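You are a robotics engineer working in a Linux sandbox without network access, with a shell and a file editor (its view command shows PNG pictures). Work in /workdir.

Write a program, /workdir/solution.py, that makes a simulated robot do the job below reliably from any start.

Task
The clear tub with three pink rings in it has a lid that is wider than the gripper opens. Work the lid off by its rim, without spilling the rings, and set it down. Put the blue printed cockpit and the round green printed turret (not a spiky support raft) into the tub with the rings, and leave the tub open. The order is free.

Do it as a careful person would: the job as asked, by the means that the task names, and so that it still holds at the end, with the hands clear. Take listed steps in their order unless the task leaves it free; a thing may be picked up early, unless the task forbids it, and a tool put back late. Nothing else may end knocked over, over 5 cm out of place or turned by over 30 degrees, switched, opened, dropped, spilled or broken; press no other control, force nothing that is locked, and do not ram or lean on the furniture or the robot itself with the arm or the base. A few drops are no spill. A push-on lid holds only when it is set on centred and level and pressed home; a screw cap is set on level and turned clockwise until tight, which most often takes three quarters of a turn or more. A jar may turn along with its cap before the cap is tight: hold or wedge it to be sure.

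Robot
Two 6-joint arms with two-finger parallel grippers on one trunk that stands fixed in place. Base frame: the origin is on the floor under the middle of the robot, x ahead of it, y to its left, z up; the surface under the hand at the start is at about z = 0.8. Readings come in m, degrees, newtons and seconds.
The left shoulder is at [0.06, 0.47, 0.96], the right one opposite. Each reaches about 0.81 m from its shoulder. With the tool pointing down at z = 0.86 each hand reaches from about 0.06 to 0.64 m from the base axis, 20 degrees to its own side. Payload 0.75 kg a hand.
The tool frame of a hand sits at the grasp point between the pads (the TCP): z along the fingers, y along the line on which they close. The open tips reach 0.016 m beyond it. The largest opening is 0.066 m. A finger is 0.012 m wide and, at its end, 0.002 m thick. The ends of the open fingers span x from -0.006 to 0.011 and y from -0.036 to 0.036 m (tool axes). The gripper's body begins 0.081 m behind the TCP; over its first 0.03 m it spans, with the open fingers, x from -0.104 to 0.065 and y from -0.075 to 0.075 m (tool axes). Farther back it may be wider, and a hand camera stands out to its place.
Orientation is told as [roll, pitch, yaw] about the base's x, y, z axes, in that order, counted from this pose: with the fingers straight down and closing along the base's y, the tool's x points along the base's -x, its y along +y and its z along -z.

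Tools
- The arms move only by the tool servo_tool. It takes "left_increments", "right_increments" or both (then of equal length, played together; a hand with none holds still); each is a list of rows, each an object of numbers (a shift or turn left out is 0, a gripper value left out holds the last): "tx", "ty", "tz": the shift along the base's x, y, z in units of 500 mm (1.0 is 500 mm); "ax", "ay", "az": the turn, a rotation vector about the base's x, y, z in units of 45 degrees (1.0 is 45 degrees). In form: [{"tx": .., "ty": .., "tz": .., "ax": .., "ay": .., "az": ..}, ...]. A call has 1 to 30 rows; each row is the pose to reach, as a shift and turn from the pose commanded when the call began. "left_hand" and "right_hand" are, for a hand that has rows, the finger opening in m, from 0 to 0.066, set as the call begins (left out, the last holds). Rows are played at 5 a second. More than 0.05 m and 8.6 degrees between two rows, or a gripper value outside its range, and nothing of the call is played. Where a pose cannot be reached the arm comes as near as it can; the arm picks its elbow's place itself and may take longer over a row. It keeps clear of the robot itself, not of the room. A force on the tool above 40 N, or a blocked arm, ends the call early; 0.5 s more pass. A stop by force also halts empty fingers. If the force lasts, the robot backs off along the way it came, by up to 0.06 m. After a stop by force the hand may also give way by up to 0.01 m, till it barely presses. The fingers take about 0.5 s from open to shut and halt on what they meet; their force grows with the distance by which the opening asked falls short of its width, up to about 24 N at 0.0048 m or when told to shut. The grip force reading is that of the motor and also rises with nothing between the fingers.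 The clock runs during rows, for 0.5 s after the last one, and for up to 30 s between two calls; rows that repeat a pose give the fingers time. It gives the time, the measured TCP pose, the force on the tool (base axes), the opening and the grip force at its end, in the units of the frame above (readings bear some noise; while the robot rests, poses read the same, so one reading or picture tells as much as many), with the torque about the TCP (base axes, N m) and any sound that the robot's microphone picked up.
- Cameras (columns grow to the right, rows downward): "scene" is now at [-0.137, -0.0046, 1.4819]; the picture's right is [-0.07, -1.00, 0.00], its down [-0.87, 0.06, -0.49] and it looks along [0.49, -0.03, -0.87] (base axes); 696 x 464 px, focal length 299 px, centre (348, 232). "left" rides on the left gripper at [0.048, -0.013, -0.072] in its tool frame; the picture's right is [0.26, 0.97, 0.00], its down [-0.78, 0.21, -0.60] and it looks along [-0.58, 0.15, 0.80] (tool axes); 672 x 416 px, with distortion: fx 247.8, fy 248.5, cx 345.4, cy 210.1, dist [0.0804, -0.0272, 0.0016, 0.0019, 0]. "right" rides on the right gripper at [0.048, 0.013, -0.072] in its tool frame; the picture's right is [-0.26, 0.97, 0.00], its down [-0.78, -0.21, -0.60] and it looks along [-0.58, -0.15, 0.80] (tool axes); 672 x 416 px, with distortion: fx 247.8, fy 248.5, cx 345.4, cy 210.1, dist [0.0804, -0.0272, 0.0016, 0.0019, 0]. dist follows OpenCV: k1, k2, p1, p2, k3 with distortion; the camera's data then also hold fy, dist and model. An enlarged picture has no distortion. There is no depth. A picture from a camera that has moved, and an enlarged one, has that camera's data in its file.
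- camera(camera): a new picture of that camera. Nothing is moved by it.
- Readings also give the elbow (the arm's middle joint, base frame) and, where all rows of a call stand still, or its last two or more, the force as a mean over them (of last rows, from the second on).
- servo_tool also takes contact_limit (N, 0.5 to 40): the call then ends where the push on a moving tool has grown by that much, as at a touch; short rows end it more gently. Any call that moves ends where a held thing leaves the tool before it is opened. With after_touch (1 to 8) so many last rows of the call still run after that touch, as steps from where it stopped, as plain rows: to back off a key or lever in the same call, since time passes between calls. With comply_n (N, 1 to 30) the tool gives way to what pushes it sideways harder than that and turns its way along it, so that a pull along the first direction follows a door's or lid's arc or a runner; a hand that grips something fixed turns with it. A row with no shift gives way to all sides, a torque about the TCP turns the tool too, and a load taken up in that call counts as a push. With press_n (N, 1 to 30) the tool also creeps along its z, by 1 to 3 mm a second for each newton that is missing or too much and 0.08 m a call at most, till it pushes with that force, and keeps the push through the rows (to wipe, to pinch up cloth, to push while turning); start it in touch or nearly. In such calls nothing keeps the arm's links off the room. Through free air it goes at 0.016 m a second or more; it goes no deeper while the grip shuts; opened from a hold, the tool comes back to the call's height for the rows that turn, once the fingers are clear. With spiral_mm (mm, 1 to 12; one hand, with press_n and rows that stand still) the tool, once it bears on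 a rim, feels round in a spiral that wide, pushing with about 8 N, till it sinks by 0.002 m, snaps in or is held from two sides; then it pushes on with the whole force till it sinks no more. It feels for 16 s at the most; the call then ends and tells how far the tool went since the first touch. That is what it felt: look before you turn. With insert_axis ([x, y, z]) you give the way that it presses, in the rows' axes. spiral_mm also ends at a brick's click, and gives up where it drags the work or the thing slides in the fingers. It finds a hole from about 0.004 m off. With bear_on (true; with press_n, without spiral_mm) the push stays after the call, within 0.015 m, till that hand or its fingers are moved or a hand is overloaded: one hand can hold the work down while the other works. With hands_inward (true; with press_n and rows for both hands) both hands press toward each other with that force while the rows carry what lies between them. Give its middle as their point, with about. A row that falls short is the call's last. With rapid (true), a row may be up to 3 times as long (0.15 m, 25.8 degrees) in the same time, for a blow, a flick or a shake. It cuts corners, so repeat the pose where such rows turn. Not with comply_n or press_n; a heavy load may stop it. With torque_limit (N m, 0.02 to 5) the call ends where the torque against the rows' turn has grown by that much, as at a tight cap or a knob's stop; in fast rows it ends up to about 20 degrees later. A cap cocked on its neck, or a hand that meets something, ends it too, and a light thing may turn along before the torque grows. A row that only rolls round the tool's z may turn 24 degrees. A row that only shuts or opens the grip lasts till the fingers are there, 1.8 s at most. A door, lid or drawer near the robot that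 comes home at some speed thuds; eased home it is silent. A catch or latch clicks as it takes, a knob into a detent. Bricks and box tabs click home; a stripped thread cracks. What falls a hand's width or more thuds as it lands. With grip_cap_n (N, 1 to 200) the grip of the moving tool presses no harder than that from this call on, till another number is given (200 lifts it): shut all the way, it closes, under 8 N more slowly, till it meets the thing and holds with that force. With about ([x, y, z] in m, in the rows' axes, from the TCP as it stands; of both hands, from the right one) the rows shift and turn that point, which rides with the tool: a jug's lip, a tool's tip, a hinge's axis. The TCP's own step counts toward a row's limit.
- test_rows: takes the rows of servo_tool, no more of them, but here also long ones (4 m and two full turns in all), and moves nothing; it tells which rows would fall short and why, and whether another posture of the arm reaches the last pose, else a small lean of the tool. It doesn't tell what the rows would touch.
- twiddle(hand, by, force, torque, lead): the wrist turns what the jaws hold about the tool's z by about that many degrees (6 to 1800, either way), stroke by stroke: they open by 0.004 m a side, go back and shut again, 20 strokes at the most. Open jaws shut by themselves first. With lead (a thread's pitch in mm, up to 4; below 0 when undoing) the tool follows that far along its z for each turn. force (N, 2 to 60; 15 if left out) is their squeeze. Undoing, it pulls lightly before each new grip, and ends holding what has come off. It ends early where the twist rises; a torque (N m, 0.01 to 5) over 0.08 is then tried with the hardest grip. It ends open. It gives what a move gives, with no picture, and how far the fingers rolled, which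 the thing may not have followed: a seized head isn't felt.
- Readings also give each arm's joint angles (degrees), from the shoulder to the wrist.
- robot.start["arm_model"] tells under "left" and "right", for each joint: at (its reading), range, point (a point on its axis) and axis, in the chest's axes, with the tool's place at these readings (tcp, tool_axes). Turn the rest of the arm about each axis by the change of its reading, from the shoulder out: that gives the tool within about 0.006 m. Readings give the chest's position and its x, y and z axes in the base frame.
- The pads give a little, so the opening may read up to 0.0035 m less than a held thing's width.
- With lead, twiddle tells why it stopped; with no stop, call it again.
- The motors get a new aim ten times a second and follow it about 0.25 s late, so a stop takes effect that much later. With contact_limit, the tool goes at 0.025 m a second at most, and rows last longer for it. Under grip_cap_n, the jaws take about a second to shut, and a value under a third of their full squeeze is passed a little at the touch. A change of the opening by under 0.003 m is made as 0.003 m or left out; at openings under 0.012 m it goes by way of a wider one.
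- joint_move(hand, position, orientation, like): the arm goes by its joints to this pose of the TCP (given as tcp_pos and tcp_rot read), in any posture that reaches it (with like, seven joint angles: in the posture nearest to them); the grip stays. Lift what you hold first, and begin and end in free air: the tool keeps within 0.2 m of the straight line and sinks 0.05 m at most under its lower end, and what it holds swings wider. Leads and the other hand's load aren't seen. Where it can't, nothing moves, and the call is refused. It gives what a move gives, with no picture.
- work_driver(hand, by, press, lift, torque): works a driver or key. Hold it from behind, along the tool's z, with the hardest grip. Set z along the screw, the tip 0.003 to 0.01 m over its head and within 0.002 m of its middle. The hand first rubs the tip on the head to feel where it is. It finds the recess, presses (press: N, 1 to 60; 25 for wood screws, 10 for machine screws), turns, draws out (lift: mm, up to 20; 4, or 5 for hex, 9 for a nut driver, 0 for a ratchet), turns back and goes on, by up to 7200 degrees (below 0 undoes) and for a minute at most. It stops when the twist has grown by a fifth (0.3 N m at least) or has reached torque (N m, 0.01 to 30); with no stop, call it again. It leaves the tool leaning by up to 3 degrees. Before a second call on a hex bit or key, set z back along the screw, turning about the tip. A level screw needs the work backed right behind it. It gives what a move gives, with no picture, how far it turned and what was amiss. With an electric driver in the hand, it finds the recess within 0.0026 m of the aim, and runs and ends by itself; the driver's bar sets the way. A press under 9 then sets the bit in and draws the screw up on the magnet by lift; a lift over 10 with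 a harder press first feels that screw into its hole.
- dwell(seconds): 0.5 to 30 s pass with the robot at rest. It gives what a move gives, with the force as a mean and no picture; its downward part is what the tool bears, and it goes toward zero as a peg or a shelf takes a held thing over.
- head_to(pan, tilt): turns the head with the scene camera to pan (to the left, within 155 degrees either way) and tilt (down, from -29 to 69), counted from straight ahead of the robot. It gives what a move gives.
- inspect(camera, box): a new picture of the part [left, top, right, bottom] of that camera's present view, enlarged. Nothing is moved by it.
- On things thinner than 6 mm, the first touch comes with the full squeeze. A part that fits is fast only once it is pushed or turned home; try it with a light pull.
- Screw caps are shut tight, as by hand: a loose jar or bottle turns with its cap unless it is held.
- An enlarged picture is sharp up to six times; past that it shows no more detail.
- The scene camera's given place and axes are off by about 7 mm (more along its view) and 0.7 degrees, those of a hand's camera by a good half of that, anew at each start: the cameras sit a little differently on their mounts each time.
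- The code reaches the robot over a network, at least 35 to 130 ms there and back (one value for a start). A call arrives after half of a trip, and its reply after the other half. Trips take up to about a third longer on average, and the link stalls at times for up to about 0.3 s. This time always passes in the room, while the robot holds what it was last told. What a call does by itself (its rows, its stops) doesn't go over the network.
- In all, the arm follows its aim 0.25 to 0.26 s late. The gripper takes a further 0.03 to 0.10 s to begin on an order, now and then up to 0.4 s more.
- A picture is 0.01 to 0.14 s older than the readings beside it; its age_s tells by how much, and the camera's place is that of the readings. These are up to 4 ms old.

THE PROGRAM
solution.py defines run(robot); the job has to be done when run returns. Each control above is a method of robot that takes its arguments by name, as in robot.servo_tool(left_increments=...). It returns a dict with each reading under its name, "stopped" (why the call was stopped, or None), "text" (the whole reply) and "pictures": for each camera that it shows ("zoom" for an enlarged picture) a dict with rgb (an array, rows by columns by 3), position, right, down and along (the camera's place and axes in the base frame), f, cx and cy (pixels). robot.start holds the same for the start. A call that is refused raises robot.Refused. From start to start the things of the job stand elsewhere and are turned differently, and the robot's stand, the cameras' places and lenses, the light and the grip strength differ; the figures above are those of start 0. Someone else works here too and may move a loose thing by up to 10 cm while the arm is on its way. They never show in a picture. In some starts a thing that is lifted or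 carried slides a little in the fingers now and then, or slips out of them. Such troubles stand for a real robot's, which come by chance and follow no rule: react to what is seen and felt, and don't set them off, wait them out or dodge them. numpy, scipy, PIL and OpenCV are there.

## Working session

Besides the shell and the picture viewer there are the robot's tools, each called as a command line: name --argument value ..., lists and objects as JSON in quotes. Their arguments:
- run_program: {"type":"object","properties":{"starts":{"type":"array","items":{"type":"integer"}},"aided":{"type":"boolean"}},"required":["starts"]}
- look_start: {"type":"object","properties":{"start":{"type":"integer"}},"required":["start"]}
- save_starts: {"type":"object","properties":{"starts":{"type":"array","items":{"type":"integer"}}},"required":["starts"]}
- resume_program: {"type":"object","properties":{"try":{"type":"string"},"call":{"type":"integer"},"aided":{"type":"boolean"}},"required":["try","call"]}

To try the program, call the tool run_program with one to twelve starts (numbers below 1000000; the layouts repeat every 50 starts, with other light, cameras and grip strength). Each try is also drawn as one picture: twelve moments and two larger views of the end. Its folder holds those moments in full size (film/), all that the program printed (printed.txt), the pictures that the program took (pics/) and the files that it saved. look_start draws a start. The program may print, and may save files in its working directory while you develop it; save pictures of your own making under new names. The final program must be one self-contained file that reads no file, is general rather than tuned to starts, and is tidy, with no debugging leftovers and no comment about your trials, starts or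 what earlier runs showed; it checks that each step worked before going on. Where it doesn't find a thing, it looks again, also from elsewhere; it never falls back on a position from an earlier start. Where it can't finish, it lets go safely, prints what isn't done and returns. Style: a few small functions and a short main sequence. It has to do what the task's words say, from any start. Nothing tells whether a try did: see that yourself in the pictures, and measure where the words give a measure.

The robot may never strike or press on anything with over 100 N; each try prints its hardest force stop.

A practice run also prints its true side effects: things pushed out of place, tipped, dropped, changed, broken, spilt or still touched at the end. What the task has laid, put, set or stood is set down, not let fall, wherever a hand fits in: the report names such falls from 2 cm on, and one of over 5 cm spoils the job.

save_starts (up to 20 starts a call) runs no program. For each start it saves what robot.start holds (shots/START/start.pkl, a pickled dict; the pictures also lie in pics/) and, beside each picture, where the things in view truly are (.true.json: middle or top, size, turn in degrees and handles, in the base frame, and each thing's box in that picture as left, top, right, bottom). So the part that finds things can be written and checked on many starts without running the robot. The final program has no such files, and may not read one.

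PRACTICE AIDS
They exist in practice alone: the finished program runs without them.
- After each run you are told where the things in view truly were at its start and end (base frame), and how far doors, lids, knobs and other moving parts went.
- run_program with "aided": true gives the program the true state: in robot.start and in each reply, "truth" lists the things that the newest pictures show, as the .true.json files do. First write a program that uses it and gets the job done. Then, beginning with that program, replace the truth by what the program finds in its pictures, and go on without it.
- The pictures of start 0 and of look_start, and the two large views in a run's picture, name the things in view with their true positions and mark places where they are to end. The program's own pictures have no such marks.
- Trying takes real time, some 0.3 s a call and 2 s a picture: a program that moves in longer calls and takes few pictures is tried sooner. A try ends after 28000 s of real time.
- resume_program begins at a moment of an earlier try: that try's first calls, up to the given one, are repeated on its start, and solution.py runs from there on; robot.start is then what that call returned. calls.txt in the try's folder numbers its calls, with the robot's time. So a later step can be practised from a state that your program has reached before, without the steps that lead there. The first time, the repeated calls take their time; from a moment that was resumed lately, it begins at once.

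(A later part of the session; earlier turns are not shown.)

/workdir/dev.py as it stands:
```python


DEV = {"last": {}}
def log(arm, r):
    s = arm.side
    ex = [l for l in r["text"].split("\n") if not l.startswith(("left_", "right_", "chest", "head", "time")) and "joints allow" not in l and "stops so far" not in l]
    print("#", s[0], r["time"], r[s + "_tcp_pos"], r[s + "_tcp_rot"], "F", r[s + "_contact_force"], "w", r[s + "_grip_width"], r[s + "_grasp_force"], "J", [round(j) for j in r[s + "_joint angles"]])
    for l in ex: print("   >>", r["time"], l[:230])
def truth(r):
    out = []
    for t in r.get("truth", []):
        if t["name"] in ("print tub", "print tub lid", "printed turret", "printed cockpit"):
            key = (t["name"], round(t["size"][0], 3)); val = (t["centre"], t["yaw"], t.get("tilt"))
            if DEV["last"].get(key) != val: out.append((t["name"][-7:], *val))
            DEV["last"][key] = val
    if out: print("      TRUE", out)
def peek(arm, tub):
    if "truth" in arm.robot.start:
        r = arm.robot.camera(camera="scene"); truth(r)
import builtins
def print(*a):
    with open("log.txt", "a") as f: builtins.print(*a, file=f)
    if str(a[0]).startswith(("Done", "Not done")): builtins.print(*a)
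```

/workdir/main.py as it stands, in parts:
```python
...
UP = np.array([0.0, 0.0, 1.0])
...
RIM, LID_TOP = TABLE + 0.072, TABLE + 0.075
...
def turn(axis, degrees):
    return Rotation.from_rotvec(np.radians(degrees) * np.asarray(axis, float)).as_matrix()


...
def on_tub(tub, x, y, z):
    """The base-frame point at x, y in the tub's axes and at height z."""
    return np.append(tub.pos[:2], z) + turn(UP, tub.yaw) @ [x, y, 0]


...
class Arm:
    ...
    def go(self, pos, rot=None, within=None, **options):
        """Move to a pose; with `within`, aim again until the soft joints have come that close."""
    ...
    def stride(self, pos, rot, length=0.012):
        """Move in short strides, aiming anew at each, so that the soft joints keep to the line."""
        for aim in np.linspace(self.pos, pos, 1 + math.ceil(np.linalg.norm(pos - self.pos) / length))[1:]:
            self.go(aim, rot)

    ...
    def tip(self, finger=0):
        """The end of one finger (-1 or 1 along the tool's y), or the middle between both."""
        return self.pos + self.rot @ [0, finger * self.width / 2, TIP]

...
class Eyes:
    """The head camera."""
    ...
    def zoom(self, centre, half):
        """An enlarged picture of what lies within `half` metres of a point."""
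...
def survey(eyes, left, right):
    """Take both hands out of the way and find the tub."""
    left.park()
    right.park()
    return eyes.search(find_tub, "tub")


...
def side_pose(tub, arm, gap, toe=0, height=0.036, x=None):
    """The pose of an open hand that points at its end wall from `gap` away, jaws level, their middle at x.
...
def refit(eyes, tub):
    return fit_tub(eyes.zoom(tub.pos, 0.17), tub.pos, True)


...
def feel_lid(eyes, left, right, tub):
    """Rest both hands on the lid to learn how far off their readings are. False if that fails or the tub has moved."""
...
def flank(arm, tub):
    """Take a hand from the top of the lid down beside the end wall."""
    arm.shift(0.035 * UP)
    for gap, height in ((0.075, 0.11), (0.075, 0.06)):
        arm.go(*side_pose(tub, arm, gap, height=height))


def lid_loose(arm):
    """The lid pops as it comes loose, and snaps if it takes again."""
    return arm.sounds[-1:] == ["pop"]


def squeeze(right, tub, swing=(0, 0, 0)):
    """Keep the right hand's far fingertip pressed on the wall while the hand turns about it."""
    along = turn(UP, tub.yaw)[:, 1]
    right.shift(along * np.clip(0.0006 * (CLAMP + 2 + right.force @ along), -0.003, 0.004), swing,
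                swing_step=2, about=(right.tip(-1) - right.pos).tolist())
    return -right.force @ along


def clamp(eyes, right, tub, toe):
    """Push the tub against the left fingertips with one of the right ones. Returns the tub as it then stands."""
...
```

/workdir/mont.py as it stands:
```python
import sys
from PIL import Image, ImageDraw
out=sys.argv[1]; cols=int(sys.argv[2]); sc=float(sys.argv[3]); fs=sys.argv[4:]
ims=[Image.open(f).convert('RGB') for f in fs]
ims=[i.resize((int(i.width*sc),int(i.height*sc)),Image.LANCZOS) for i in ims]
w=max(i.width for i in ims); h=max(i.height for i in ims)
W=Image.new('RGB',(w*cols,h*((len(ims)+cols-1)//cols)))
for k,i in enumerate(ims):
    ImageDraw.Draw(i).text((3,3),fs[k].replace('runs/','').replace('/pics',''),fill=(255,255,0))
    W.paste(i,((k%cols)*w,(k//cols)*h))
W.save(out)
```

```bash
cd /workdir; grep -v -E '^#|^   A ' runs/044_start33/log.txt | sed -E 's/array\(//g; s/np.float(32|64)\(//g; s/([0-9]\.[0-9]{3})[0-9]+/\1/g; s/ +/ /g' | cut -c1-200 | head -90
```

```text
 tips [[ 0.007, -0.030]), [0.007, 0.041])]
 tips [[ 0.009, -0.034 ]), [0.009, 0.036])]
 TRUE [('int tub', [0.43, -0.15, 0.836], -90.0, 0), ('cockpit', [0.391, 0.086, 0.812], -115.0, 0), (' turret', [0.496, 0.221, 0.814], 33.0, 0), ('tub lid', [0.43, -0.15, 0.87], -90.0, 0)]
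 tub Tub(pos=[ 0.431, -0.141, 0.874]), yaw=0.0), score=0.376), covered=True) Tub(pos=[ 0.43 , -0.14 , 0.874]), yaw=0.0), score=0.288), covered=False)
 lid place (-5.551e-17), -0.245))
 now Tub(pos=[ 0.431, -0.141, 0.874]), yaw=0.0), score=0.377), covered=True)
 now Tub(pos=[ 0.431, -0.141, 0.874]), yaw=0.0), score=0.335), covered=True)
 tips [[ 0.463, -0.068]), [ 0.403 , -0.068])]
 CAL left [-0.010 0.008 -0.013] -0.4 0.004
 tips [[ 0.416, -0.204]), [ 0.483, -0.210])]
 CAL right [ 0.006 -0.000 0.002] -4.4 0.001
 now Tub(pos=[ 0.431, -0.141, 0.874]), yaw=0.0), score=0.423), covered=True)
 TRUE [('int tub', [0.437, -0.15, 0.836], -90.0, 0), ('tub lid', [0.437, -0.15, 0.87], -90.0, 0)]
 popped False toe 4.5 A [ 0.461 -0.228 0.839] B [ 0.405 -0.238 0.871]
 TRUE [('int tub', [0.438, -0.149, 0.836], -90.0, 0), ('tub lid', [0.438, -0.149, 0.87], -90.0, 0)]
 popped False toe 1.5 A [ 0.470 -0.227 0.845] B [ 0.41 -0.233 0.870]
 TRUE [('int tub', [0.442, -0.148, 0.837], -90.0, 0), ('tub lid', [0.442, -0.148, 0.871], -90.0, 0)]
 popped False toe 7.5 A [ 0.468 -0.228 0.845] B [ 0.409 -0.242 0.870]
 TRUE [('int tub', [0.446, -0.148, 0.836], -92.0, 0), ('tub lid', [0.446, -0.146, 0.87], -92.0, 0)]
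 popped False toe -1.5 A [ 0.474 -0.225 0.846] B [ 0.412 -0.226 0.868]
 TRUE [('int tub', [0.445, -0.158, 0.836], -93.0, 0), ('tub lid', [0.445, -0.157, 0.869], -93.0, 0)]
 TRUE [('int tub', [0.445, -0.159, 0.836], -92.0, 0), ('tub lid', [0.445, -0.158, 0.869], -93.0, 0)]
 tub Tub(pos=[ 0.446, -0.148, 0.874]), yaw=-3.0), score=0.381), covered=True) Tub(pos=[ 0.444, -0.149, 0.874]), yaw=-2.5), score=0.288), covered=False)
 lid place (-5.551e-17), -0.245))
 now Tub(pos=[ 0.446, -0.148, 0.874]), yaw=-3.0), score=0.391), covered=True)
 now Tub(pos=[ 0.446, -0.148, 0.874]), yaw=-3.0), score=0.336), covered=True)
 tips [[ 0.495, -0.086]), [ 0.433, -0.084])]
 CAL left [-0.008 0.007 -0.013] 0.0 0.005
 tips [[ 0.419, -0.211]), [ 0.486, -0.215])]
 CAL right [ 0.006 -0.000 0.003 ] -4.3 0.000
 now Tub(pos=[ 0.446, -0.148, 0.874]), yaw=-3.0), score=0.419), covered=True)
 TRUE [('int tub', [0.453, -0.156, 0.836], -93.0, 0), ('tub lid', [0.453, -0.154, 0.87], -93.0, 0)]
 popped False toe 4.5 A [ 0.473 -0.232 0.84 ] B [ 0.416 -0.239 0.871]
 TRUE [('int tub', [0.456, -0.153, 0.836], -94.0, 0), ('tub lid', [0.456, -0.152, 0.87], -94.0, 0)]
 popped False toe 1.5 A [ 0.480 -0.231 0.845] B [ 0.420 -0.233 0.871]
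 TRUE [('int tub', [0.463, -0.153, 0.838], -93.0, 2), ('tub lid', [0.463, -0.151, 0.872], -93.0, 2)]
 popped False toe 7.5 A [ 0.479 -0.232 0.841] B [ 0.421 -0.243 0.871]
 TRUE [('int tub', [0.467, -0.154, 0.837], -95.0, 1), ('tub lid', [0.467, -0.152, 0.87], -95.0, 1)]
 popped False toe -1.5 A [ 0.492 -0.229 0.849] B [ 0.430 -0.226 0.870]
 TRUE [('int tub', [0.465, -0.166, 0.836], -95.0, 0), ('tub lid', [0.465, -0.164, 0.869], -95.0, 0)]
 TRUE [('int tub', [0.465, -0.164, 0.836], -95.0, 0), ('tub lid', [0.465, -0.163, 0.869], -95.0, 0)]
 tub Tub(pos=[ 0.466, -0.153, 0.874]), yaw=-5.5), score=0.408), covered=True) Tub(pos=[ 0.464, -0.153, 0.874]), yaw=-5.0), score=0.283), covered=False)
 lid place (-5.551e-17), -0.245))
 now Tub(pos=[ 0.466, -0.153, 0.874]), yaw=-5.5), score=0.408), covered=True)
 now Tub(pos=[ 0.466, -0.153, 0.874]), yaw=-5.5), score=0.341), covered=True)
 tips [[ 0.454, -0.088]), [ 0.514, -0.092])]
 CAL left [-0.007 0.007 -0.013] 0.9 0.004
 tips [[ 0.435, -0.216]), [ 0.502, -0.224 ])]
 CAL right [ 0.005 -0.000 0.003] -4.5 0.001
 now Tub(pos=[ 0.466, -0.153, 0.874]), yaw=-5.5), score=0.441), covered=True)
 TRUE [('int tub', [0.472, -0.158, 0.836], -95.0, 0), ('tub lid', [0.472, -0.156, 0.869], -96.0, 0)]
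 popped False toe 4.5 A [ 0.490 -0.234 0.839] B [ 0.431 -0.239 0.868]
 TRUE [('int tub', [0.474, -0.155, 0.837], -96.0, 1), ('tub lid', [0.474, -0.154, 0.87], -96.0, 1)]
 popped False toe 1.5 A [ 0.496 -0.233 0.843] B [ 0.436 -0.232 0.869]
 TRUE [('int tub', [0.482, -0.156, 0.84], -95.0, 3), ('tub lid', [0.483, -0.153, 0.873], -95.0, 3)]
 popped False toe 7.5 A [ 0.497 -0.234 0.846] B [ 0.436 -0.243 0.868]
 TRUE [('int tub', [0.484, -0.157, 0.837], -96.0, 1), ('tub lid', [0.484, -0.156, 0.87], -96.0, 1)]
 popped False toe -1.5 A [ 0.509 -0.233 0.841 ] B [ 0.449 -0.229 0.868]
 TRUE [('int tub', [0.475, -0.17, 0.836], -95.0, 0), ('tub lid', [0.475, -0.169, 0.869], -95.0, 0)]
 TRUE [('int tub', [0.473, -0.163, 0.836], -96.0, 0), ('tub lid', [0.473, -0.162, 0.869], -96.0, 0)]
 tub Tub(pos=[ 0.473, -0.152, 0.874]), yaw=-6.0), score=0.399), covered=True) Tub(pos=[ 0.477, -0.154, 0.874]), yaw=-6.0), score=0.224), covered=False)
 lid place (-0.010), -0.245))
 now Tub(pos=[ 0.473, -0.152, 0.874]), yaw=-6.0), score=0.388), covered=True)
 >> 554.6 left hand out of reach, approached as far as the arm can: row 1 (row 1: joint 2 at its end (1 is at the shoulder); short by 0.011 m and 1.0 degrees)
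 now Tub(pos=[ 0.473, -0.152, 0.874]), yaw=-6.0), score=0.343), covered=True)
 tips [[ 0.519, -0.085]), [ 0.461, -0.078 ])]
 CAL left [-0.007 0.008 -0.013] -1.4 0.003
 tips [[ 0.443, -0.215]), [ 0.510, -0.223])]
 CAL right [ 0.005 -0.001 0.003] -4.5 0.001
 now Tub(pos=[ 0.473, -0.152, 0.874]), yaw=-6.0), score=0.437), covered=True)
 TRUE [('int tub', [0.478, -0.161, 0.836], -94.0, 0), ('tub lid', [0.478, -0.16, 0.869], -94.0, 0)]
 popped False toe 4.5 A [ 0.495 -0.236 0.838] B [ 0.438 -0.242 0.870]
 TRUE [('int tub', [0.484, -0.157, 0.839], -94.0, 1), ('tub lid', [0.484, -0.155, 0.872], -95.0, 1)]
 popped False toe 1.5 A [ 0.505 -0.234 0.846] B [ 0.444 -0.235 0.868]
 TRUE [('int tub', [0.487, -0.159, 0.838], -93.0, 2), ('tub lid', [0.487, -0.157, 0.872], -94.0, 2)]
 popped False toe 7.5 A [ 0.509 -0.236 0.846] B [ 0.448 -0.246 0.868]
 TRUE [('int tub', [0.493, -0.157, 0.837], -95.0, 1), ('tub lid', [0.492, -0.156, 0.871], -95.0, 1)]
 popped False toe -1.5 A [ 0.517 -0.234 0.847] B [ 0.455 -0.231 0.869]
 TRUE [('int tub', [0.488, -0.171, 0.836], -95.0, 0), ('tub lid', [0.488, -0.169, 0.869], -95.0, 0)]
 TRUE [('int tub', [0.487, -0.163, 0.836], -97.0, 0), ('tub lid', [0.487, -0.162, 0.869], -97.0, 0)]
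 tub Tub(pos=[ 0.488, -0.151, 0.874]), yaw=-7.0), score=0.419), covered=True) Tub(pos=[ 0.492, -0.152, 0.874]), yaw=-8.0), score=0.224), covered=False)
 lid place (-0.010), -0.245))
 >> 718.1 left hand out of reach, approached as far as the arm can: row 1 (row 1: the arm is stretched; short by 0.018 m and 1.0 degrees)
 now Tub(pos=[ 0.488, -0.151, 0.874]), yaw=-7.0), score=0.410), covered=True)
 >> 727.2 left hand out of reach, approached as far as the arm can: row 1 (row 1: the arm is stretched; short by 0.017 m and 1.0 degrees)
 >> 728.0 left hand out of reach, approached as far as the arm can: row 1 (row 1: the arm is stretched; short by 0.023 m and 0.0 degrees)
 >> 728.8 left hand out of reach, approached as far as the arm can: row 1 (row 1: the arm is stretched; short by 0.011 m and 0.0 degrees)
 now Tub(pos=[ 0.488, -0.151, 0.874]), yaw=-7.0), score=0.369), covered=True)
 tips [[ 0.473, -0.063 ]), [ 0.533, -0.067 ])]
 CAL left [-0.007 0.007 -0.013] 0.7 0.004
```

```bash
cd /workdir; sed -n '1,135p' runs/044_start33/log.txt | grep -v -E 'tips|Tub\(|lid place' | sed -E 's/ J \[.*//; s/ +/ /g; s/ w 0.06[0-9]* 0.0//' | cut -c1-150 | sed -n '6,105p'
```

```text
# r 20.9 [0.438, -0.2724, 0.9763] [2.2, -60.4, 88.0] F [-12.6, -1.8, 1.2] w 0.0661 0.1
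# r 21.9 [0.4439, -0.2452, 0.9486] [-1.1, -60.3, 91.5] F [3.4, -1.0, 4.9]
# l 25.5 [0.4405, -0.0494, 0.9304] [0.5, -52.1, -90.3] F [-12.8, 13.0, 2.0] w 0.0559 0.1
# l 26.3 [0.4409, -0.0558, 0.9151] [0.5, -52.0, -90.3] F [-14.7, 15.8, 1.1] w 0.0559 0.1
# l 29.9 [0.4431, -0.0601, 0.9024] [0.7, -53.5, -90.2] F [2.9, -2.7, 8.0] w 0.0559 0.1
# r 30.7 [0.4423, -0.2376, 0.9362] [-0.3, -59.9, 90.4] F [1.9, -1.4, 5.4] w 0.0661 0.1
# r 31.4 [0.4424, -0.2329, 0.9245] [-0.1, -60.1, 89.8] F [2.3, -1.8, 4.6] w 0.0661 0.1
# r 32.2 [0.4397, -0.2259, 0.9113] [1.0, -59.8, 89.4] F [-3.7, -1.8, 4.2] w 0.0661 0.1
# r 35.8 [0.4426, -0.2238, 0.8852] [0.2, -60.9, 89.2] F [2.2, -0.6, 10.0] w 0.0661 0.1
 CAL left [-0.0102 0.0082 -0.0131] -0.4 0.0042
 CAL right [ 0.0068 -0.0008 0.0028] -4.4 0.0011
# l 39.5 [0.4411, -0.0565, 0.9019] [-2.0, -51.3, -88.0] F [-2.9, 3.0, -4.9] w 0.0559 0.1
# l 40.6 [0.4593, 0.027, 0.9359] [0.6, -51.8, -90.5] F [15.7, -12.9, -3.9] w 0.0559 0.0
# l 41.6 [0.4568, 0.0286, 0.9083] [3.0, -53.5, -92.5] F [3.8, -1.4, 5.5] w 0.0559 0.2
# r 42.5 [0.4363, -0.2258, 0.8968] [4.9, -59.5, 85.3] F [-1.0, -0.2, -8.7]
# r 43.6 [0.4137, -0.3169, 0.9225] [-1.0, -60.7, 95.6] F [13.9, 0.7, -8.0] w 0.0661 0.1
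# r 44.6 [0.4078, -0.3215, 0.8788] [-4.1, -59.8, 98.9] F [3.4, -0.7, 5.8]
# l 50.6 [0.4562, 0.0244, 0.895] [-0.5, -51.5, -88.9] F [-15.1, 11.5, 0.8] w 0.0559 0.2
# l 51.4 [0.4573, 0.0121, 0.8917] [-0.7, -52.0, -89.0] F [-14.1, 11.6, 3.3] w 0.0559 0.1
# l 52.3 [0.4569, 0.004, 0.8823] [-0.2, -52.0, -89.5] F [-12.7, 10.9, 3.1] w 0.0559 0.0
# l 53.1 [0.4579, -0.0029, 0.8746] [0.3, -52.0, -90.1] F [-13.9, 12.8, 3.6] w 0.0559 0.0
# l 53.9 [0.4576, -0.0124, 0.8678] [0.3, -52.1, -90.1] F [-14.5, 13.0, 3.9] w 0.0559 0.0
# l 54.8 [0.4577, -0.022, 0.8596] [-0.2, -51.7, -89.3] F [-11.5, 10.4, 5.1] w 0.0559 0.1
# l 55.6 [0.4578, -0.03, 0.8593] [-0.1, -51.9, -89.2] F [-13.6, 12.9, 4.1] w 0.0559 0.1
# l 56.3 [0.4599, -0.0393, 0.8587] [0.6, -52.0, -90.0] F [-16.1, 14.1, 3.5] w 0.0559 0.1
# l 57.2 [0.4577, -0.0491, 0.8586] [-0.3, -52.1, -89.1] F [-16.9, 14.3, 2.8] w 0.0559 0.1
# r 58.1 [0.406, -0.2989, 0.8384] [1.8, -59.9, 96.6] F [-9.9, -0.9, 6.1]
# r 58.9 [0.409, -0.2874, 0.8394] [0.1, -60.1, 98.9] F [-11.3, -1.9, 6.9]
# r 59.7 [0.41, -0.2758, 0.84] [0.0, -60.1, 99.0] F [-9.1, -1.6, 4.8]
# r 60.5 [0.41, -0.268, 0.8397] [-0.2, -59.8, 99.4] F [-10.2, -3.4, 4.5]
# r 61.3 [0.4124, -0.2628, 0.8405] [0.9, -59.9, 97.6] F [-9.9, -5.5, 4.3] w 0.0657 0.1
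# r 64.5 [0.4136, -0.262, 0.8409] [0.8, -59.9, 97.6] F [-8.9, -5.4, 3.7] w 0.0657 0.1
# r 65.3 [0.4145, -0.2605, 0.8408] [1.0, -59.8, 97.1] F [-9.6, -8.8, 3.8]
# r 66.0 [0.4156, -0.2587, 0.8407] [1.0, -59.8, 96.9] F [-10.1, -9.8, 5.3] w 0.0657 0.1
# r 66.8 [0.4169, -0.2565, 0.8408] [0.8, -59.7, 96.7] F [-8.7, -11.7, 4.7]
# r 67.6 [0.4174, -0.2537, 0.8405] [0.9, -59.6, 96.4] F [-6.8, -12.6, 3.8]
# r 68.4 [0.4184, -0.2521, 0.8406] [1.0, -59.5, 95.9] F [-10.0, -14.9, 4.7]
# r 69.2 [0.4187, -0.2512, 0.8405] [1.0, -59.5, 95.8] F [-10.6, -16.1, 5.7] w 0.0661 0.1
 TRUE [('int tub', [0.437, -0.15, 0.836], -90.0, 0), ('tub lid', [0.437, -0.15, 0.87], -90.0, 0)]
# r 73.1 [0.4209, -0.2499, 0.8401] [0.1, -59.9, 98.1] F [-11.5, -14.6, 6.3]
# r 74.1 [0.4217, -0.2494, 0.8412] [5.6, -60.0, 93.6] F [-12.6, -14.9, 5.5] w 0.0657 0.1
 A [ 0.4585 -0.2317 0.8345] B [ 0.3936 -0.2413 0.8377]
# r 75.1 [0.4234, -0.2487, 0.8432] [13.1, -60.1, 86.9] F [-12.6, -15.9, 5.7]
 A [ 0.4596 -0.2311 0.8345] B [ 0.395 -0.2405 0.842 ]
# r 76.1 [0.4241, -0.2479, 0.8446] [19.9, -59.8, 80.9] F [-12.8, -17.1, 5.8] w 0.0657 0.1
 A [ 0.4596 -0.2303 0.8342] B [ 0.3955 -0.2396 0.8455]
# r 77.1 [0.425, -0.2474, 0.8464] [26.4, -59.5, 75.3] F [-13.1, -17.7, 5.4] w 0.0657 0.1
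 A [ 0.4597 -0.2297 0.8345] B [ 0.3964 -0.2391 0.8494]
# r 78.0 [0.4262, -0.247, 0.8477] [33.1, -58.3, 69.2] F [-13.2, -18.0, 6.5] w 0.0657 0.1
 A [ 0.46 -0.2295 0.8341] B [ 0.3977 -0.2385 0.8529]
# r 79.0 [0.4268, -0.2471, 0.8504] [38.6, -57.5, 64.8] F [-12.6, -16.2, 5.5]
 A [ 0.4596 -0.2294 0.8355] B [ 0.3985 -0.2388 0.8575]
# r 80.0 [0.4283, -0.2467, 0.8532] [44.1, -56.2, 60.0] F [-11.5, -17.8, 7.4] w 0.0657 0.1
 A [ 0.4601 -0.229 0.8369] B [ 0.4003 -0.2383 0.8623]
# r 81.0 [0.4306, -0.2465, 0.8558] [48.5, -54.8, 56.6] F [-12.5, -19.2, 8.4] w 0.0654 0.1
 A [ 0.4613 -0.2287 0.8384] B [ 0.403 -0.2382 0.8666]
# r 82.0 [0.4326, -0.2467, 0.8583] [54.0, -53.2, 52.3] F [-10.4, -18.4, 8.0] w 0.0654 0.1
 A [ 0.4619 -0.2286 0.8396] B [ 0.4056 -0.2386 0.8713]
 popped False toe 4.5 A [ 0.4619 -0.2286 0.8396] B [ 0.4056 -0.2386 0.8713]
# r 83.0 [0.4281, -0.2469, 0.8462] [45.5, -56.1, 59.5] F [13.6, -14.1, -2.9]
# r 84.4 [0.418, -0.2738, 0.8419] [46.3, -56.1, 60.4] F [13.1, 1.8, -8.8]
# r 85.8 [0.4156, -0.296, 0.8426] [0.5, -60.3, 96.3] F [13.2, 0.3, -8.6]
# r 86.6 [0.4166, -0.2879, 0.8423] [-0.5, -59.8, 96.3] F [12.4, -0.8, -8.0]
# r 87.4 [0.4161, -0.2738, 0.8419] [-1.0, -59.8, 96.8] F [8.6, -0.8, -6.7] w 0.0661 0.1
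# r 88.1 [0.4151, -0.2657, 0.8429] [0.6, -60.0, 95.0] F [-2.8, -2.1, -3.4] w 0.0661 0.2
# r 88.9 [0.4191, -0.2602, 0.8456] [-0.8, -60.0, 96.5] F [-9.7, -5.3, 1.9]
# r 92.1 [0.4205, -0.2595, 0.8457] [-1.1, -59.9, 96.6] F [-7.7, -5.6, 2.5]
# r 93.0 [0.4216, -0.2569, 0.8455] [-1.0, -59.8, 96.1] F [-7.7, -7.8, 3.4]
# r 93.8 [0.4233, -0.2552, 0.8453] [-1.3, -59.7, 95.9] F [-3.1, -9.6, 0.4] w 0.0661 0.1
# r 94.6 [0.4238, -0.2532, 0.8449] [-1.3, -59.6, 95.6] F [-4.7, -11.9, 1.8]
# r 95.4 [0.4242, -0.2514, 0.8446] [-1.3, -59.5, 95.5] F [-4.2, -13.7, 2.6]
# r 96.1 [0.425, -0.2498, 0.8446] [-1.4, -59.5, 95.3] F [-8.5, -15.6, 5.2]
# r 96.9 [0.4253, -0.249, 0.8446] [-1.4, -59.4, 95.4] F [-9.2, -16.6, 2.5] w 0.0661 0.1
 TRUE [('int tub', [0.438, -0.149, 0.836], -90.0, 0), ('tub lid', [0.438, -0.149, 0.87], -90.0, 0)]
# r 100.5 [0.4279, -0.2473, 0.8465] [-0.1, -59.9, 95.5] F [-12.2, -13.5, 5.2] w 0.0661 0.1
# r 101.5 [0.4298, -0.2468, 0.8489] [5.9, -60.1, 90.2] F [-12.5, -14.9, 5.2]
 A [ 0.4678 -0.2307 0.8421] B [ 0.402 -0.2368 0.8455]
# r 102.5 [0.4321, -0.2457, 0.8513] [12.6, -59.9, 84.1] F [-12.3, -16.2, 5.5] w 0.0661 0.1
 A [ 0.4695 -0.2298 0.8427] B [ 0.4041 -0.2356 0.8499]
# r 103.5 [0.4323, -0.245, 0.853] [19.7, -59.5, 78.0] F [-11.6, -15.4, 5.4]
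 A [ 0.4689 -0.229 0.8425] B [ 0.4041 -0.2349 0.8538]
# r 104.5 [0.4336, -0.2443, 0.854] [26.2, -58.9, 72.5] F [-12.8, -17.5, 5.7]
 A [ 0.4694 -0.2282 0.8419] B [ 0.4053 -0.2342 0.8569]
# r 105.4 [0.435, -0.2441, 0.8562] [32.5, -57.9, 67.0] F [-12.8, -17.7, 6.2]
 A [ 0.4697 -0.2281 0.8425] B [ 0.407 -0.2339 0.8612]
# r 106.4 [0.4361, -0.2439, 0.8592] [37.7, -56.4, 62.6] F [-12.2, -18.2, 5.9]
 A [ 0.47 -0.2279 0.8438] B [ 0.4081 -0.2337 0.8662]
# r 107.4 [0.4375, -0.2436, 0.8618] [42.9, -55.3, 58.0] F [-11.9, -17.0, 6.8] w 0.0657 0.1
 A [ 0.4703 -0.2276 0.8452] B [ 0.41 -0.2333 0.8707]
 popped False toe 1.5 A [ 0.4703 -0.2276 0.8452] B [ 0.41 -0.2333 0.8707]
# r 108.4 [0.4328, -0.2443, 0.8481] [32.3, -58.2, 68.0] F [11.9, -15.4, -3.2] w 0.0661 0.1
# r 109.8 [0.4243, -0.2698, 0.8464] [34.1, -58.1, 67.7] F [11.4, 2.2, -8.9] w 0.0661 0.1
# r 111.0 [0.4184, -0.2979, 0.8421] [0.4, -60.6, 102.2] F [13.6, -0.5, -9.0] w 0.0661 0.1
# r 111.8 [0.4182, -0.2911, 0.8405] [-0.3, -59.8, 102.2] F [13.2, -0.6, -8.5]
# r 112.6 [0.4169, -0.2754, 0.8406] [0.3, -59.7, 101.7] F [8.5, -0.7, -7.2] w 0.0661 0.1
# r 113.5 [0.4183, -0.268, 0.8425] [0.0, -60.2, 101.5] F [0.7, -1.6, -5.4] w 0.0661 0.2
# r 114.6 [0.4206, -0.2637, 0.8435] [0.2, -59.8, 101.4] F [-4.9, -5.5, -2.7]
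# r 117.8 [0.4218, -0.2627, 0.8433] [-0.6, -59.6, 102.0] F [-1.4, -6.0, -2.8] w 0.0657 0.1
# r 118.6 [0.4226, -0.2612, 0.8434] [-0.7, -59.5, 101.9] F [-4.3, -8.1, -1.9]
# r 119.4 [0.4237, -0.2589, 0.8434] [-0.6, -59.4, 101.5] F [-7.4, -10.4, -1.2] w 0.0657 0.1
```

```bash
cd /workdir; for d in runs/04[0124]_*; do echo -n "${d#runs/} "; grep -E 'CAL|popped' $d/log.txt | head -3 | sed -E 's/ +/ /g; s/popped//; s/CAL//; s/toe 4.5//' | tr '\n' '|'; echo; done | cut -c1-190
```

```text
040_start300   left [-0.0091 0.0122 -0.0099] -7.2 0.0038|  right [-0.0027 0.0112 -0.012 ] 2.3 0.0056|  True  A [ 0.3607 -0.1935 0.8354] B [ 0.2978 -0.1941 0.8544]|
040_start304   left [ 0.0021 0.0098 -0.0081] -1.7 0.0036|  right [ 0.0222 -0.0072 0.0018] -5.5 0.0031|  True  A [ 0.4191 -0.1992 0.8345] B [ 0.3568 -0.2103 0.8533]|
040_start306   left [0.004 0.0058 0.0007] 1.2 0.0023|  right [ 0.0003 -0.0064 -0.0018] -4.2 -0.0004|  True  A [ 0.4605 -0.2478 0.836 ] B [ 0.398 -0.2568 0.8551]|
040_start307   left [0.0058 0.0037 0.0036] -0.2 0.0071|  right [-0.0034 -0.0128 -0. ] -1.4 -0.0024|  True  A [ 0.3991 -0.3105 0.8416] B [ 0.334 -0.316 0.8512]|
040_start309   left [ 0.0148 0.0158 -0.0042] 6.0 -0.0037|  right [ 0.008 0.0069 -0.006 ] 1.0 0.0026|  True  A [ 0.4243 -0.2415 0.8371] B [ 0.3623 -0.2465 0.8594]|
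041_start20   left [-0.0026 0.0035 -0.0008] -2.0 0.0021|  right [-0.0007 -0.0113 -0.0046] -4.0 0.002|  True  A [ 0.4061 -0.206 0.8363] B [ 0.3448 -0.2156 0.8588]|
041_start21   left [ 0.0058 -0.0116 -0.0072] -2.5 0.0071|  right [-0.0073 -0.0163 -0.0168] 2.9 0.0059|  True  A [ 0.4661 -0.3122 0.8396] B [ 0.4054 -0.3135 0.8655]|
041_start22   left [0.0073 0.0104 0.0029] 2.3 0.0028|  right [-0.0115 -0.0041 -0.0054] 1.2 0.0033|  True  A [ 0.3498 -0.3067 0.842 ] B [ 0.2888 -0.3091 0.8672]|
041_start23   left [ 0.0041 -0.0036 0.001 ] 1.2 0.0007|  right [-0.0106 -0.0086 -0.0107] 1.0 -0.0011|  True  A [ 0.4093 -0.26 0.836 ] B [ 0.3451 -0.2641 0.851 ]|
041_start24   left [-0.0091 0.0024 -0.0045] -1.7 0.0059|  right [ 0.0034 -0.0061 0.0029] -3.7 0.0022|  True  A [ 0.4033 -0.2941 0.8389] B [ 0.3468 -0.3029 0.8713]|
041_start25   left [ 0.0005 0.0069 -0.0016] -0.8 0.0052|  right [-0.0006 0.0014 -0.002 ] 0.2 0.0012|  True  A [ 0.463 -0.2925 0.8381] B [ 0.4011 -0.2974 0.8604]|
041_start26   left [0.0088 0.0184 0.0014] 2.4 0.0027|  right [-0.0028 0.0124 -0.0059] 1.0 0.0014|  True  A [ 0.4118 -0.2843 0.8393] B [ 0.3486 -0.2874 0.8576]|
041_start27   left [-0.0207 0.0063 -0.0158] -2.0 0.0026|  right [-0.0051 0.0042 0.0025] 0.4 -0.0005|  True  A [ 0.3453 -0.2393 0.8357] B [ 0.2871 -0.244 0.8659]|
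041_start28   left [ 0.0188 -0.0008 -0.0034] 0.8 0.0041|  right [ 0.0207 -0.0112 -0.0002] -1.8 0.0031|  True  A [ 0.4788 -0.3061 0.836 ] B [ 0.4171 -0.3126 0.8586]|
041_start29   left [-0.0096 0.0056 -0.0066] 0.5 0.0023|  right [-0.0101 0.0001 -0.0023] 1.3 0.0035|  True  A [ 0.3993 -0.2501 0.8358] B [ 0.3374 -0.253 0.8583]|
042_start168066   left [ 0.0008 -0.0051 -0.0059] -1.7 0.0069|  right [ 0.0022 -0.0049 -0.0002] 1.7 0.0021|  True  A [ 0.4148 -0.2569 0.836 ] B [ 0.3518 -0.2605 0.8551]|
042_start186473   left [0.009 0.008 0.0014] 2.0 0.002|  right [-0.0061 0.0027 -0.0109] 1.7 -0.0001|  True  A [ 0.4144 -0.248 0.8382] B [ 0.3511 -0.2512 0.8564]|
042_start22457   left [-0.0001 0.0095 0.0034] -0.5 0.0048|  right [-0.0094 -0.0033 -0.0002] -1.8 -0.0058|  True  A [ 0.3938 -0.2982 0.8378] B [ 0.3289 -0.3044 0.8479]|
042_start257958   left [-0.0111 0.0238 -0.004 ] -1.2 0.0016|  right [-0.0457 0.018 -0.02 ] 7.8 0.0022|  True  A [ 0.3899 -0.2905 0.8411] B [ 0.3256 -0.2862 0.8549]|
042_start404972   left [0.0026 0.008 0.0028] 1.4 -0.0002|  right [-0.0155 -0.0023 -0.0051] 1.2 0.0013|  True  A [ 0.3478 -0.3043 0.8365] B [ 0.2858 -0.3081 0.8584]|
042_start409514   left [ 0.0074 0.005 -0.0033] -0.1 0.0043|  right [-0.0107 0.0022 -0.0117] 4.1 0.0013|  True  A [ 0.3646 -0.2545 0.8381] B [ 0.3002 -0.2535 0.8525]|
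042_start610111   left [ 0.005 0.0076 -0.0031] 0.6 0.0013|  right [-0.0072 0.0008 -0.0024] 3.2 0.0023|  True  A [ 0.3572 -0.3052 0.8396] B [ 0.2952 -0.3069 0.8619]|
042_start624827   left [-0.0108 0.0088 -0.0155] -2.5 0.0028|  right [0.004 0.0072 0.0029] -0.1 0.0004|  True  A [ 0.3572 -0.2347 0.8368] B [ 0.2983 -0.2398 0.8664]|
042_start769525   left [-0.0223 0.0038 -0.0017] -2.0 0.0034|  right [-0.0273 -0.0012 -0.002 ] -0.9 -0.0006|  True  A [ 0.4358 -0.2954 0.8348] B [ 0.373 -0.3004 0.8542]|
042_start85969   left [ 0.0197 -0.0155 0.0046] 2.3 0.0025|  right [ 0.0026 -0.0299 -0.0065] -0.3 0.003|  True  A [ 0.4152 -0.3292 0.8387] B [ 0.3546 -0.3348 0.8644]|
042_start891870   left [-0.0047 0.0135 -0.001 ] -1.0 0.0018|  right [-0.0005 -0.0013 -0.0045] -2.9 0.0032|  True  A [ 0.4053 -0.1951 0.8347] B [ 0.3429 -0.2029 0.8541]|
042_start941300   left [-0.0125 -0.0058 -0.0105] -7.7 0.0053|  right [-0.0075 -0.0103 -0.0119] 1.3 0.0064|  True  A [ 0.3545 -0.2175 0.8356] B [ 0.2928 -0.2209 0.8582]|
044_start33   left [-0.0102 0.0082 -0.0131] -0.4 0.0042|  right [ 0.0068 -0.0008 0.0028] -4.4 0.0011|  False  A [ 0.4619 -0.2286 0.8396] B [ 0.4056 -0.2386 0.8713]|
044_start36   left [-0.0117 0.0021 -0.0103] -4.3 0.0042|  right [ 0.0044 -0.0087 -0.0047] -3.4 0.0043|  False  A [ 0.4048 -0.2431 0.8398] B [ 0.3464 -0.2511 0.8684]|
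044_start37   left [-0.0245 0.0074 -0.0074] -0.3 0.0026|  right [-0.0138 0.0032 -0.0008] 1.8 0.0055|  True  A [ 0.3923 -0.2481 0.8357] B [ 0.3319 -0.2513 0.8618]|
```

```bash
cd /workdir; cat > prytest.py <<'E'

def pry(right, tub, toe):
    squeeze(right, tub, Rotation.from_matrix(side_pose(tub, right, 0, toe)[1] @ right.rot.T).as_rotvec(degrees=True))
    for i in range(14):
        if lid_loose(right) or (right.tip(1) + right.off)[2] > RIM + 0.014:
            return
        squeeze(right, tub, 3.5 * turn(UP, tub.yaw)[:, 1])
        print("   A", (right.tip(-1) + right.off).round(4), "B", (right.tip(1) + right.off).round(4), right.force)
        if i >= 3:
            EYES.zoom(on_tub(tub, 0, -0.09, 0.85), 0.07)
            right.robot.camera(camera="right")


def run(robot):
    global EYES
    sounds = []
    left, right = Arm(robot, "left", sounds), Arm(robot, "right", sounds)
    EYES = eyes = Eyes(robot)
    tub = survey(eyes, left, right)
    feel_lid(eyes, left, right, tub)
    flank(left, tub)
    flank(right, tub)
    tub = refit(eyes, tub)
    left.stride(*side_pose(tub, left, 0.025))
    left.stride(*side_pose(tub, left, -0.003))
    right.go(*side_pose(tub, right, 0.05, 4.5))
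    tub = clamp(eyes, right, tub, 4.5)
    pry(right, tub, 4.5)
    print("Done", sounds)
E
cat main.py dev.py prytest.py > solution.py
```

```text
(no output)
```

run_program --starts '[33,36]' --aided true

```text
start 33: the program ran to its end; ended at 83 s after 78 calls; force stops 0; side effects: print tub is still touched; print tub/cap is still touched; picture: runs/045_start33/film.png
truly, at the start (base frame, m): print tub middle [0.43, -0.15, 0.836], turned -90.0 degrees; printed cockpit middle [0.391, 0.086, 0.812], turned -115.0 degrees; printed turret middle [0.496, 0.221, 0.814], turned 33.0 degrees; print tub lid middle [0.43, -0.15, 0.87], turned -90.0 degrees; printed collar middle [0.393, -0.203, 0.825], turned -91.0 degrees; printed collar middle [0.393, -0.151, 0.825], turned -91.0 degrees; printed collar middle [0.394, -0.099, 0.825], turned -91.0 degrees; support raft middle [0.585, 0.155, 0.81], turned -110.0 degrees; turret print middle [0.69, 0.082, 0.921], turned -90.0 degrees; cockpit print middle [0.69, 0.02, 0.918], turned -90.0 degrees; support raft middle [0.585, -0.375, 0.812], turned -50.0 degrees; loaded build plate middle [0.69, 0.05, 0.856], turned -90.0 degrees
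truly, at the end (base frame, m): print tub middle [0.441, -0.141, 0.838], turned -89.0 degrees; printed cockpit middle [0.391, 0.086, 0.812], turned -115.0 degrees; printed turret middle [0.496, 0.221, 0.814], turned 33.0 degrees; printed collar middle [0.405, -0.195, 0.828], turned -90.0 degrees; printed collar middle [0.405, -0.091, 0.827], turned -90.0 degrees; print tub lid middle [0.447, -0.138, 0.879], turned -87.0 degrees; printed collar middle [0.405, -0.143, 0.828], turned -90.0 degrees; support raft middle [0.585, -0.375, 0.812], turned -50.0 degrees; plastic scraper middle [0.648, -0.109, 0.803], turned -15.0 degrees; printed hull middle [0.65, -0.28, 0.815], turned -90.0 degrees; support raft middle [0.585, 0.155, 0.81], turned -110.0 degrees; cockpit print middle [0.69, 0.02, 0.918], turned -90.0 degrees; loaded build plate middle [0.69, 0.05, 0.856], turned -90.0 degrees; turret print middle [0.69, 0.082, 0.921], turned -90.0 degrees; masking tape middle [0.59, -0.525, 0.809], turned -90.0 degrees; sanding block middle [0.754, -0.17, 0.815], turned -90.0 degrees
Done ['pop']

start 36: the program ran to its end; ended at 81 s after 77 calls; force stops 0; side effects: print tub is still touched; print tub/cap is still touched; picture: runs/045_start36/film.png
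truly, at the start (base frame, m): print tub middle [0.38, -0.15, 0.836], turned -90.0 degrees; printed cockpit middle [0.371, 0.059, 0.812], turned 36.0 degrees; printed turret middle [0.45, 0.16, 0.814], turned -72.0 degrees; print tub lid middle [0.38, -0.15, 0.87], turned -90.0 degrees; printed collar middle [0.343, -0.151, 0.825], turned -91.0 degrees; printed collar middle [0.343, -0.203, 0.825], turned -91.0 degrees; printed collar middle [0.344, -0.099, 0.825], turned -91.0 degrees; support raft middle [0.535, 0.155, 0.81], turned -110.0 degrees; turret print middle [0.64, 0.082, 0.921], turned -90.0 degrees; cockpit print middle [0.64, 0.02, 0.918], turned -90.0 degrees; loaded build plate middle [0.64, 0.05, 0.856], turned -90.0 degrees; plastic scraper middle [0.598, -0.109, 0.803], turned -15.0 degrees; printed cockpit middle [0.62, 0.26, 0.814], turned -70.0 degrees; printed hull middle [0.6, -0.28, 0.815], turned -90.0 degrees; support raft middle [0.535, -0.375, 0.812], turned -50.0 degrees; steel parts tray middle [0.62, 0.3, 0.81], turned -88.0 degrees
truly, at the end (base frame, m): print tub middle [0.393, -0.146, 0.838], turned -89.0 degrees; printed cockpit middle [0.371, 0.059, 0.812], turned 36.0 degrees; printed turret middle [0.45, 0.16, 0.814], turned -72.0 degrees; printed collar middle [0.356, -0.2, 0.829], turned -90.0 degrees; printed collar middle [0.357, -0.096, 0.826], turned -90.0 degrees; print tub lid middle [0.396, -0.143, 0.881], turned -87.0 degrees; printed collar middle [0.357, -0.148, 0.827], turned -90.0 degrees; support raft middle [0.535, -0.375, 0.812], turned -50.0 degrees; plastic scraper middle [0.598, -0.109, 0.803], turned -15.0 degrees; printed hull middle [0.6, -0.28, 0.815], turned -90.0 degrees; support raft middle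 [0.535, 0.155, 0.81], turned -110.0 degrees; cockpit print middle [0.64, 0.02, 0.918], turned -90.0 degrees; loaded build plate middle [0.64, 0.05, 0.856], turned -90.0 degrees; turret print middle [0.64, 0.082, 0.921], turned -90.0 degrees; masking tape middle [0.54, -0.525, 0.809], turned -90.0 degrees; beaker middle [0.64, -0.45, 0.845], turned -90.0 degrees
Done ['pop']
```

```bash
cd /workdir; for s in 33 36; do grep -E '^   A|TRUE|heard|CAL' runs/045_start$s/log.txt | sed -E 's/ +/ /g' | cut -c1-150; echo; done; ls runs/045_start33/pics/*.png | tail -14 | xargs -n1 basename | tr '\n' ' '; python mont.py /tmp/m.png 3 0.62 $(ls runs/045_start33/pics/*zoom.png | tail -6)
```

```text
 TRUE [('int tub', [0.43, -0.15, 0.836], -90.0, 0), ('cockpit', [0.391, 0.086, 0.812], -115.0, 0), (' turret', [0.496, 0.221, 0.814], 33.0, 0), ('tub 
 CAL left [-0.0105 0.0081 -0.0132] -1.3 0.0036
 CAL right [ 0.0069 -0.0007 0.0025] -3.7 0.0017
 TRUE [('int tub', [0.437, -0.151, 0.836], -89.0, 0), ('tub lid', [0.437, -0.151, 0.87], -89.0, 0)]
 A [ 0.4593 -0.2317 0.8374] B [ 0.3945 -0.2418 0.8405] [-11.3 -16.8 3.8]
 A [ 0.4593 -0.2307 0.8371] B [ 0.3948 -0.2406 0.8444] [-11.6 -15.3 4.2]
 A [ 0.4593 -0.2302 0.8365] B [ 0.3953 -0.2401 0.8476] [-12.7 -16.2 4.2]
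 A [ 0.4607 -0.2293 0.8366] B [ 0.3975 -0.239 0.8514] [-12.4 -18. 4.8]
 TRUE [('int tub', [0.441, -0.144, 0.837], -89.0, 1), ('tub lid', [0.44, -0.143, 0.871], -89.0, 1)]
 A [ 0.4591 -0.2299 0.8371] B [ 0.3969 -0.2396 0.856 ] [-11.7 -17.3 4.8]
 TRUE [('int tub', [0.44, -0.143, 0.838], -89.0, 0), ('tub lid', [0.44, -0.143, 0.872], -89.0, 0)]
 A [ 0.4595 -0.2292 0.8369] B [ 0.3985 -0.2388 0.8595] [-12.5 -18.1 4.1]
 TRUE [('int tub', [0.44, -0.142, 0.84], -89.0, 3), ('tub lid', [0.442, -0.142, 0.873], -89.0, 3)]
 A [ 0.4605 -0.229 0.8381] B [ 0.4009 -0.2389 0.864 ] [-12.1 -18.5 5.5]
 TRUE [('int tub', [0.442, -0.141, 0.842], -89.0, 5), ('tub lid', [0.445, -0.141, 0.876], -89.0, 5)]
 A [ 0.4608 -0.2287 0.8395] B [ 0.4027 -0.2388 0.8686] [-10.1 -17.8 6.8]
 TRUE [('int tub', [0.442, -0.141, 0.845], -89.0, 8), ('tub lid', [0.447, -0.141, 0.878], -89.0, 8)]
 A [ 0.4619 -0.2291 0.8412] B [ 0.4054 -0.2392 0.8733] [-12.1 -17.5 7.1]
 TRUE [('int tub', [0.444, -0.141, 0.847], -89.0, 10), ('tub lid', [0.45, -0.141, 0.88], -89.0, 10)]
 A [ 0.4629 -0.2287 0.8425] B [ 0.4086 -0.2389 0.8776] [-12.3 -18.2 8.7]
 TRUE [('int tub', [0.445, -0.14, 0.85], -90.0, 12), ('tub lid', [0.452, -0.14, 0.883], -90.0, 12)]
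 >> 82.6 heard: pop
 A [ 0.4605 -0.2295 0.837 ] B [ 0.4092 -0.239 0.8768] [-13.5 -18.2 4.9]
 TRUE [('int tub', [0.442, -0.141, 0.838], -89.0, 1), ('tub lid', [0.447, -0.138, 0.879], -87.0, 5)]

 TRUE [('int tub', [0.38, -0.15, 0.836], -90.0, 0), ('cockpit', [0.371, 0.059, 0.812], 36.0, 0), (' turret', [0.45, 0.16, 0.814], -72.0, 0), ('tub lid
 CAL left [-0.0122 0.0021 -0.0101] -4.3 0.0038
 CAL right [ 0.0042 -0.0087 -0.0045] -4.0 0.0045
 TRUE [('int tub', [0.386, -0.158, 0.836], -90.0, 0), ('tub lid', [0.386, -0.158, 0.87], -90.0, 0)]
 A [ 0.4062 -0.248 0.8396] B [ 0.3414 -0.257 0.8419] [-14.2 -14.9 4.4]
 A [ 0.4063 -0.2464 0.8396] B [ 0.3418 -0.2556 0.8462] [-13.3 -15.4 4.3]
 A [ 0.4074 -0.2452 0.8392] B [ 0.3429 -0.2542 0.8497] [-12.3 -16.6 4.7]
 A [ 0.4063 -0.2446 0.8393] B [ 0.343 -0.2535 0.8534] [-13.3 -16.7 5.1]
 TRUE [('int tub', [0.391, -0.149, 0.839], -90.0, 2), ('tub lid', [0.391, -0.148, 0.872], -90.0, 2)]
 A [ 0.4066 -0.2438 0.8399] B [ 0.3442 -0.2527 0.8578] [-13.4 -17.2 5.1]
 TRUE [('int tub', [0.392, -0.148, 0.839], -90.0, 2), ('tub lid', [0.392, -0.147, 0.873], -90.0, 2)]
 A [ 0.4064 -0.244 0.8398] B [ 0.3453 -0.2529 0.8616] [-13.4 -18.5 4.8]
 TRUE [('int tub', [0.392, -0.148, 0.839], -89.0, 2), ('tub lid', [0.392, -0.147, 0.873], -89.0, 2)]
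 A [ 0.407 -0.2437 0.8398] B [ 0.3473 -0.2525 0.8652] [-14.8 -16.9 6.1]
 TRUE [('int tub', [0.392, -0.147, 0.84], -89.0, 2), ('tub lid', [0.393, -0.146, 0.874], -89.0, 2)]
 A [ 0.4067 -0.2435 0.8392] B [ 0.3485 -0.2526 0.868 ] [-13. -19.1 4.8]
 TRUE [('int tub', [0.393, -0.146, 0.842], -90.0, 5), ('tub lid', [0.395, -0.146, 0.876], -90.0, 5)]
 A [ 0.4065 -0.2438 0.84 ] B [ 0.3501 -0.2531 0.872 ] [-14.4 -17.1 5.1]
 TRUE [('int tub', [0.393, -0.146, 0.844], -90.0, 7), ('tub lid', [0.397, -0.146, 0.878], -90.0, 7)]
 A [ 0.4071 -0.2437 0.841 ] B [ 0.3525 -0.2532 0.8759] [-12. -16.6 6.6]
 TRUE [('int tub', [0.394, -0.145, 0.847], -90.0, 10), ('tub lid', [0.399, -0.145, 0.88], -90.0, 10)]
 A [ 0.4082 -0.2435 0.8432] B [ 0.3556 -0.253 0.8804] [-11.8 -19.8 9.1]
 TRUE [('int tub', [0.395, -0.145, 0.849], -90.0, 12), ('tub lid', [0.402, -0.145, 0.882], -90.0, 12)]
 >> 81.1 heard: pop
 A [ 0.4064 -0.2442 0.8398] B [ 0.3572 -0.2533 0.882 ] [-14.5 -18.6 5. ]
 TRUE [('int tub', [0.393, -0.146, 0.838], -89.0, 2), ('tub lid', [0.396, -0.143, 0.881], -87.0, 7)]

070_zoom.png 071_right.png 073_zoom.png 074_right.png 076_zoom.png 077_right.png 079_zoom.png 080_right.png 082_zoom.png 083_right.png 086_zoom.png 087_right.png 089_zoom.png 090_right.png 
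```

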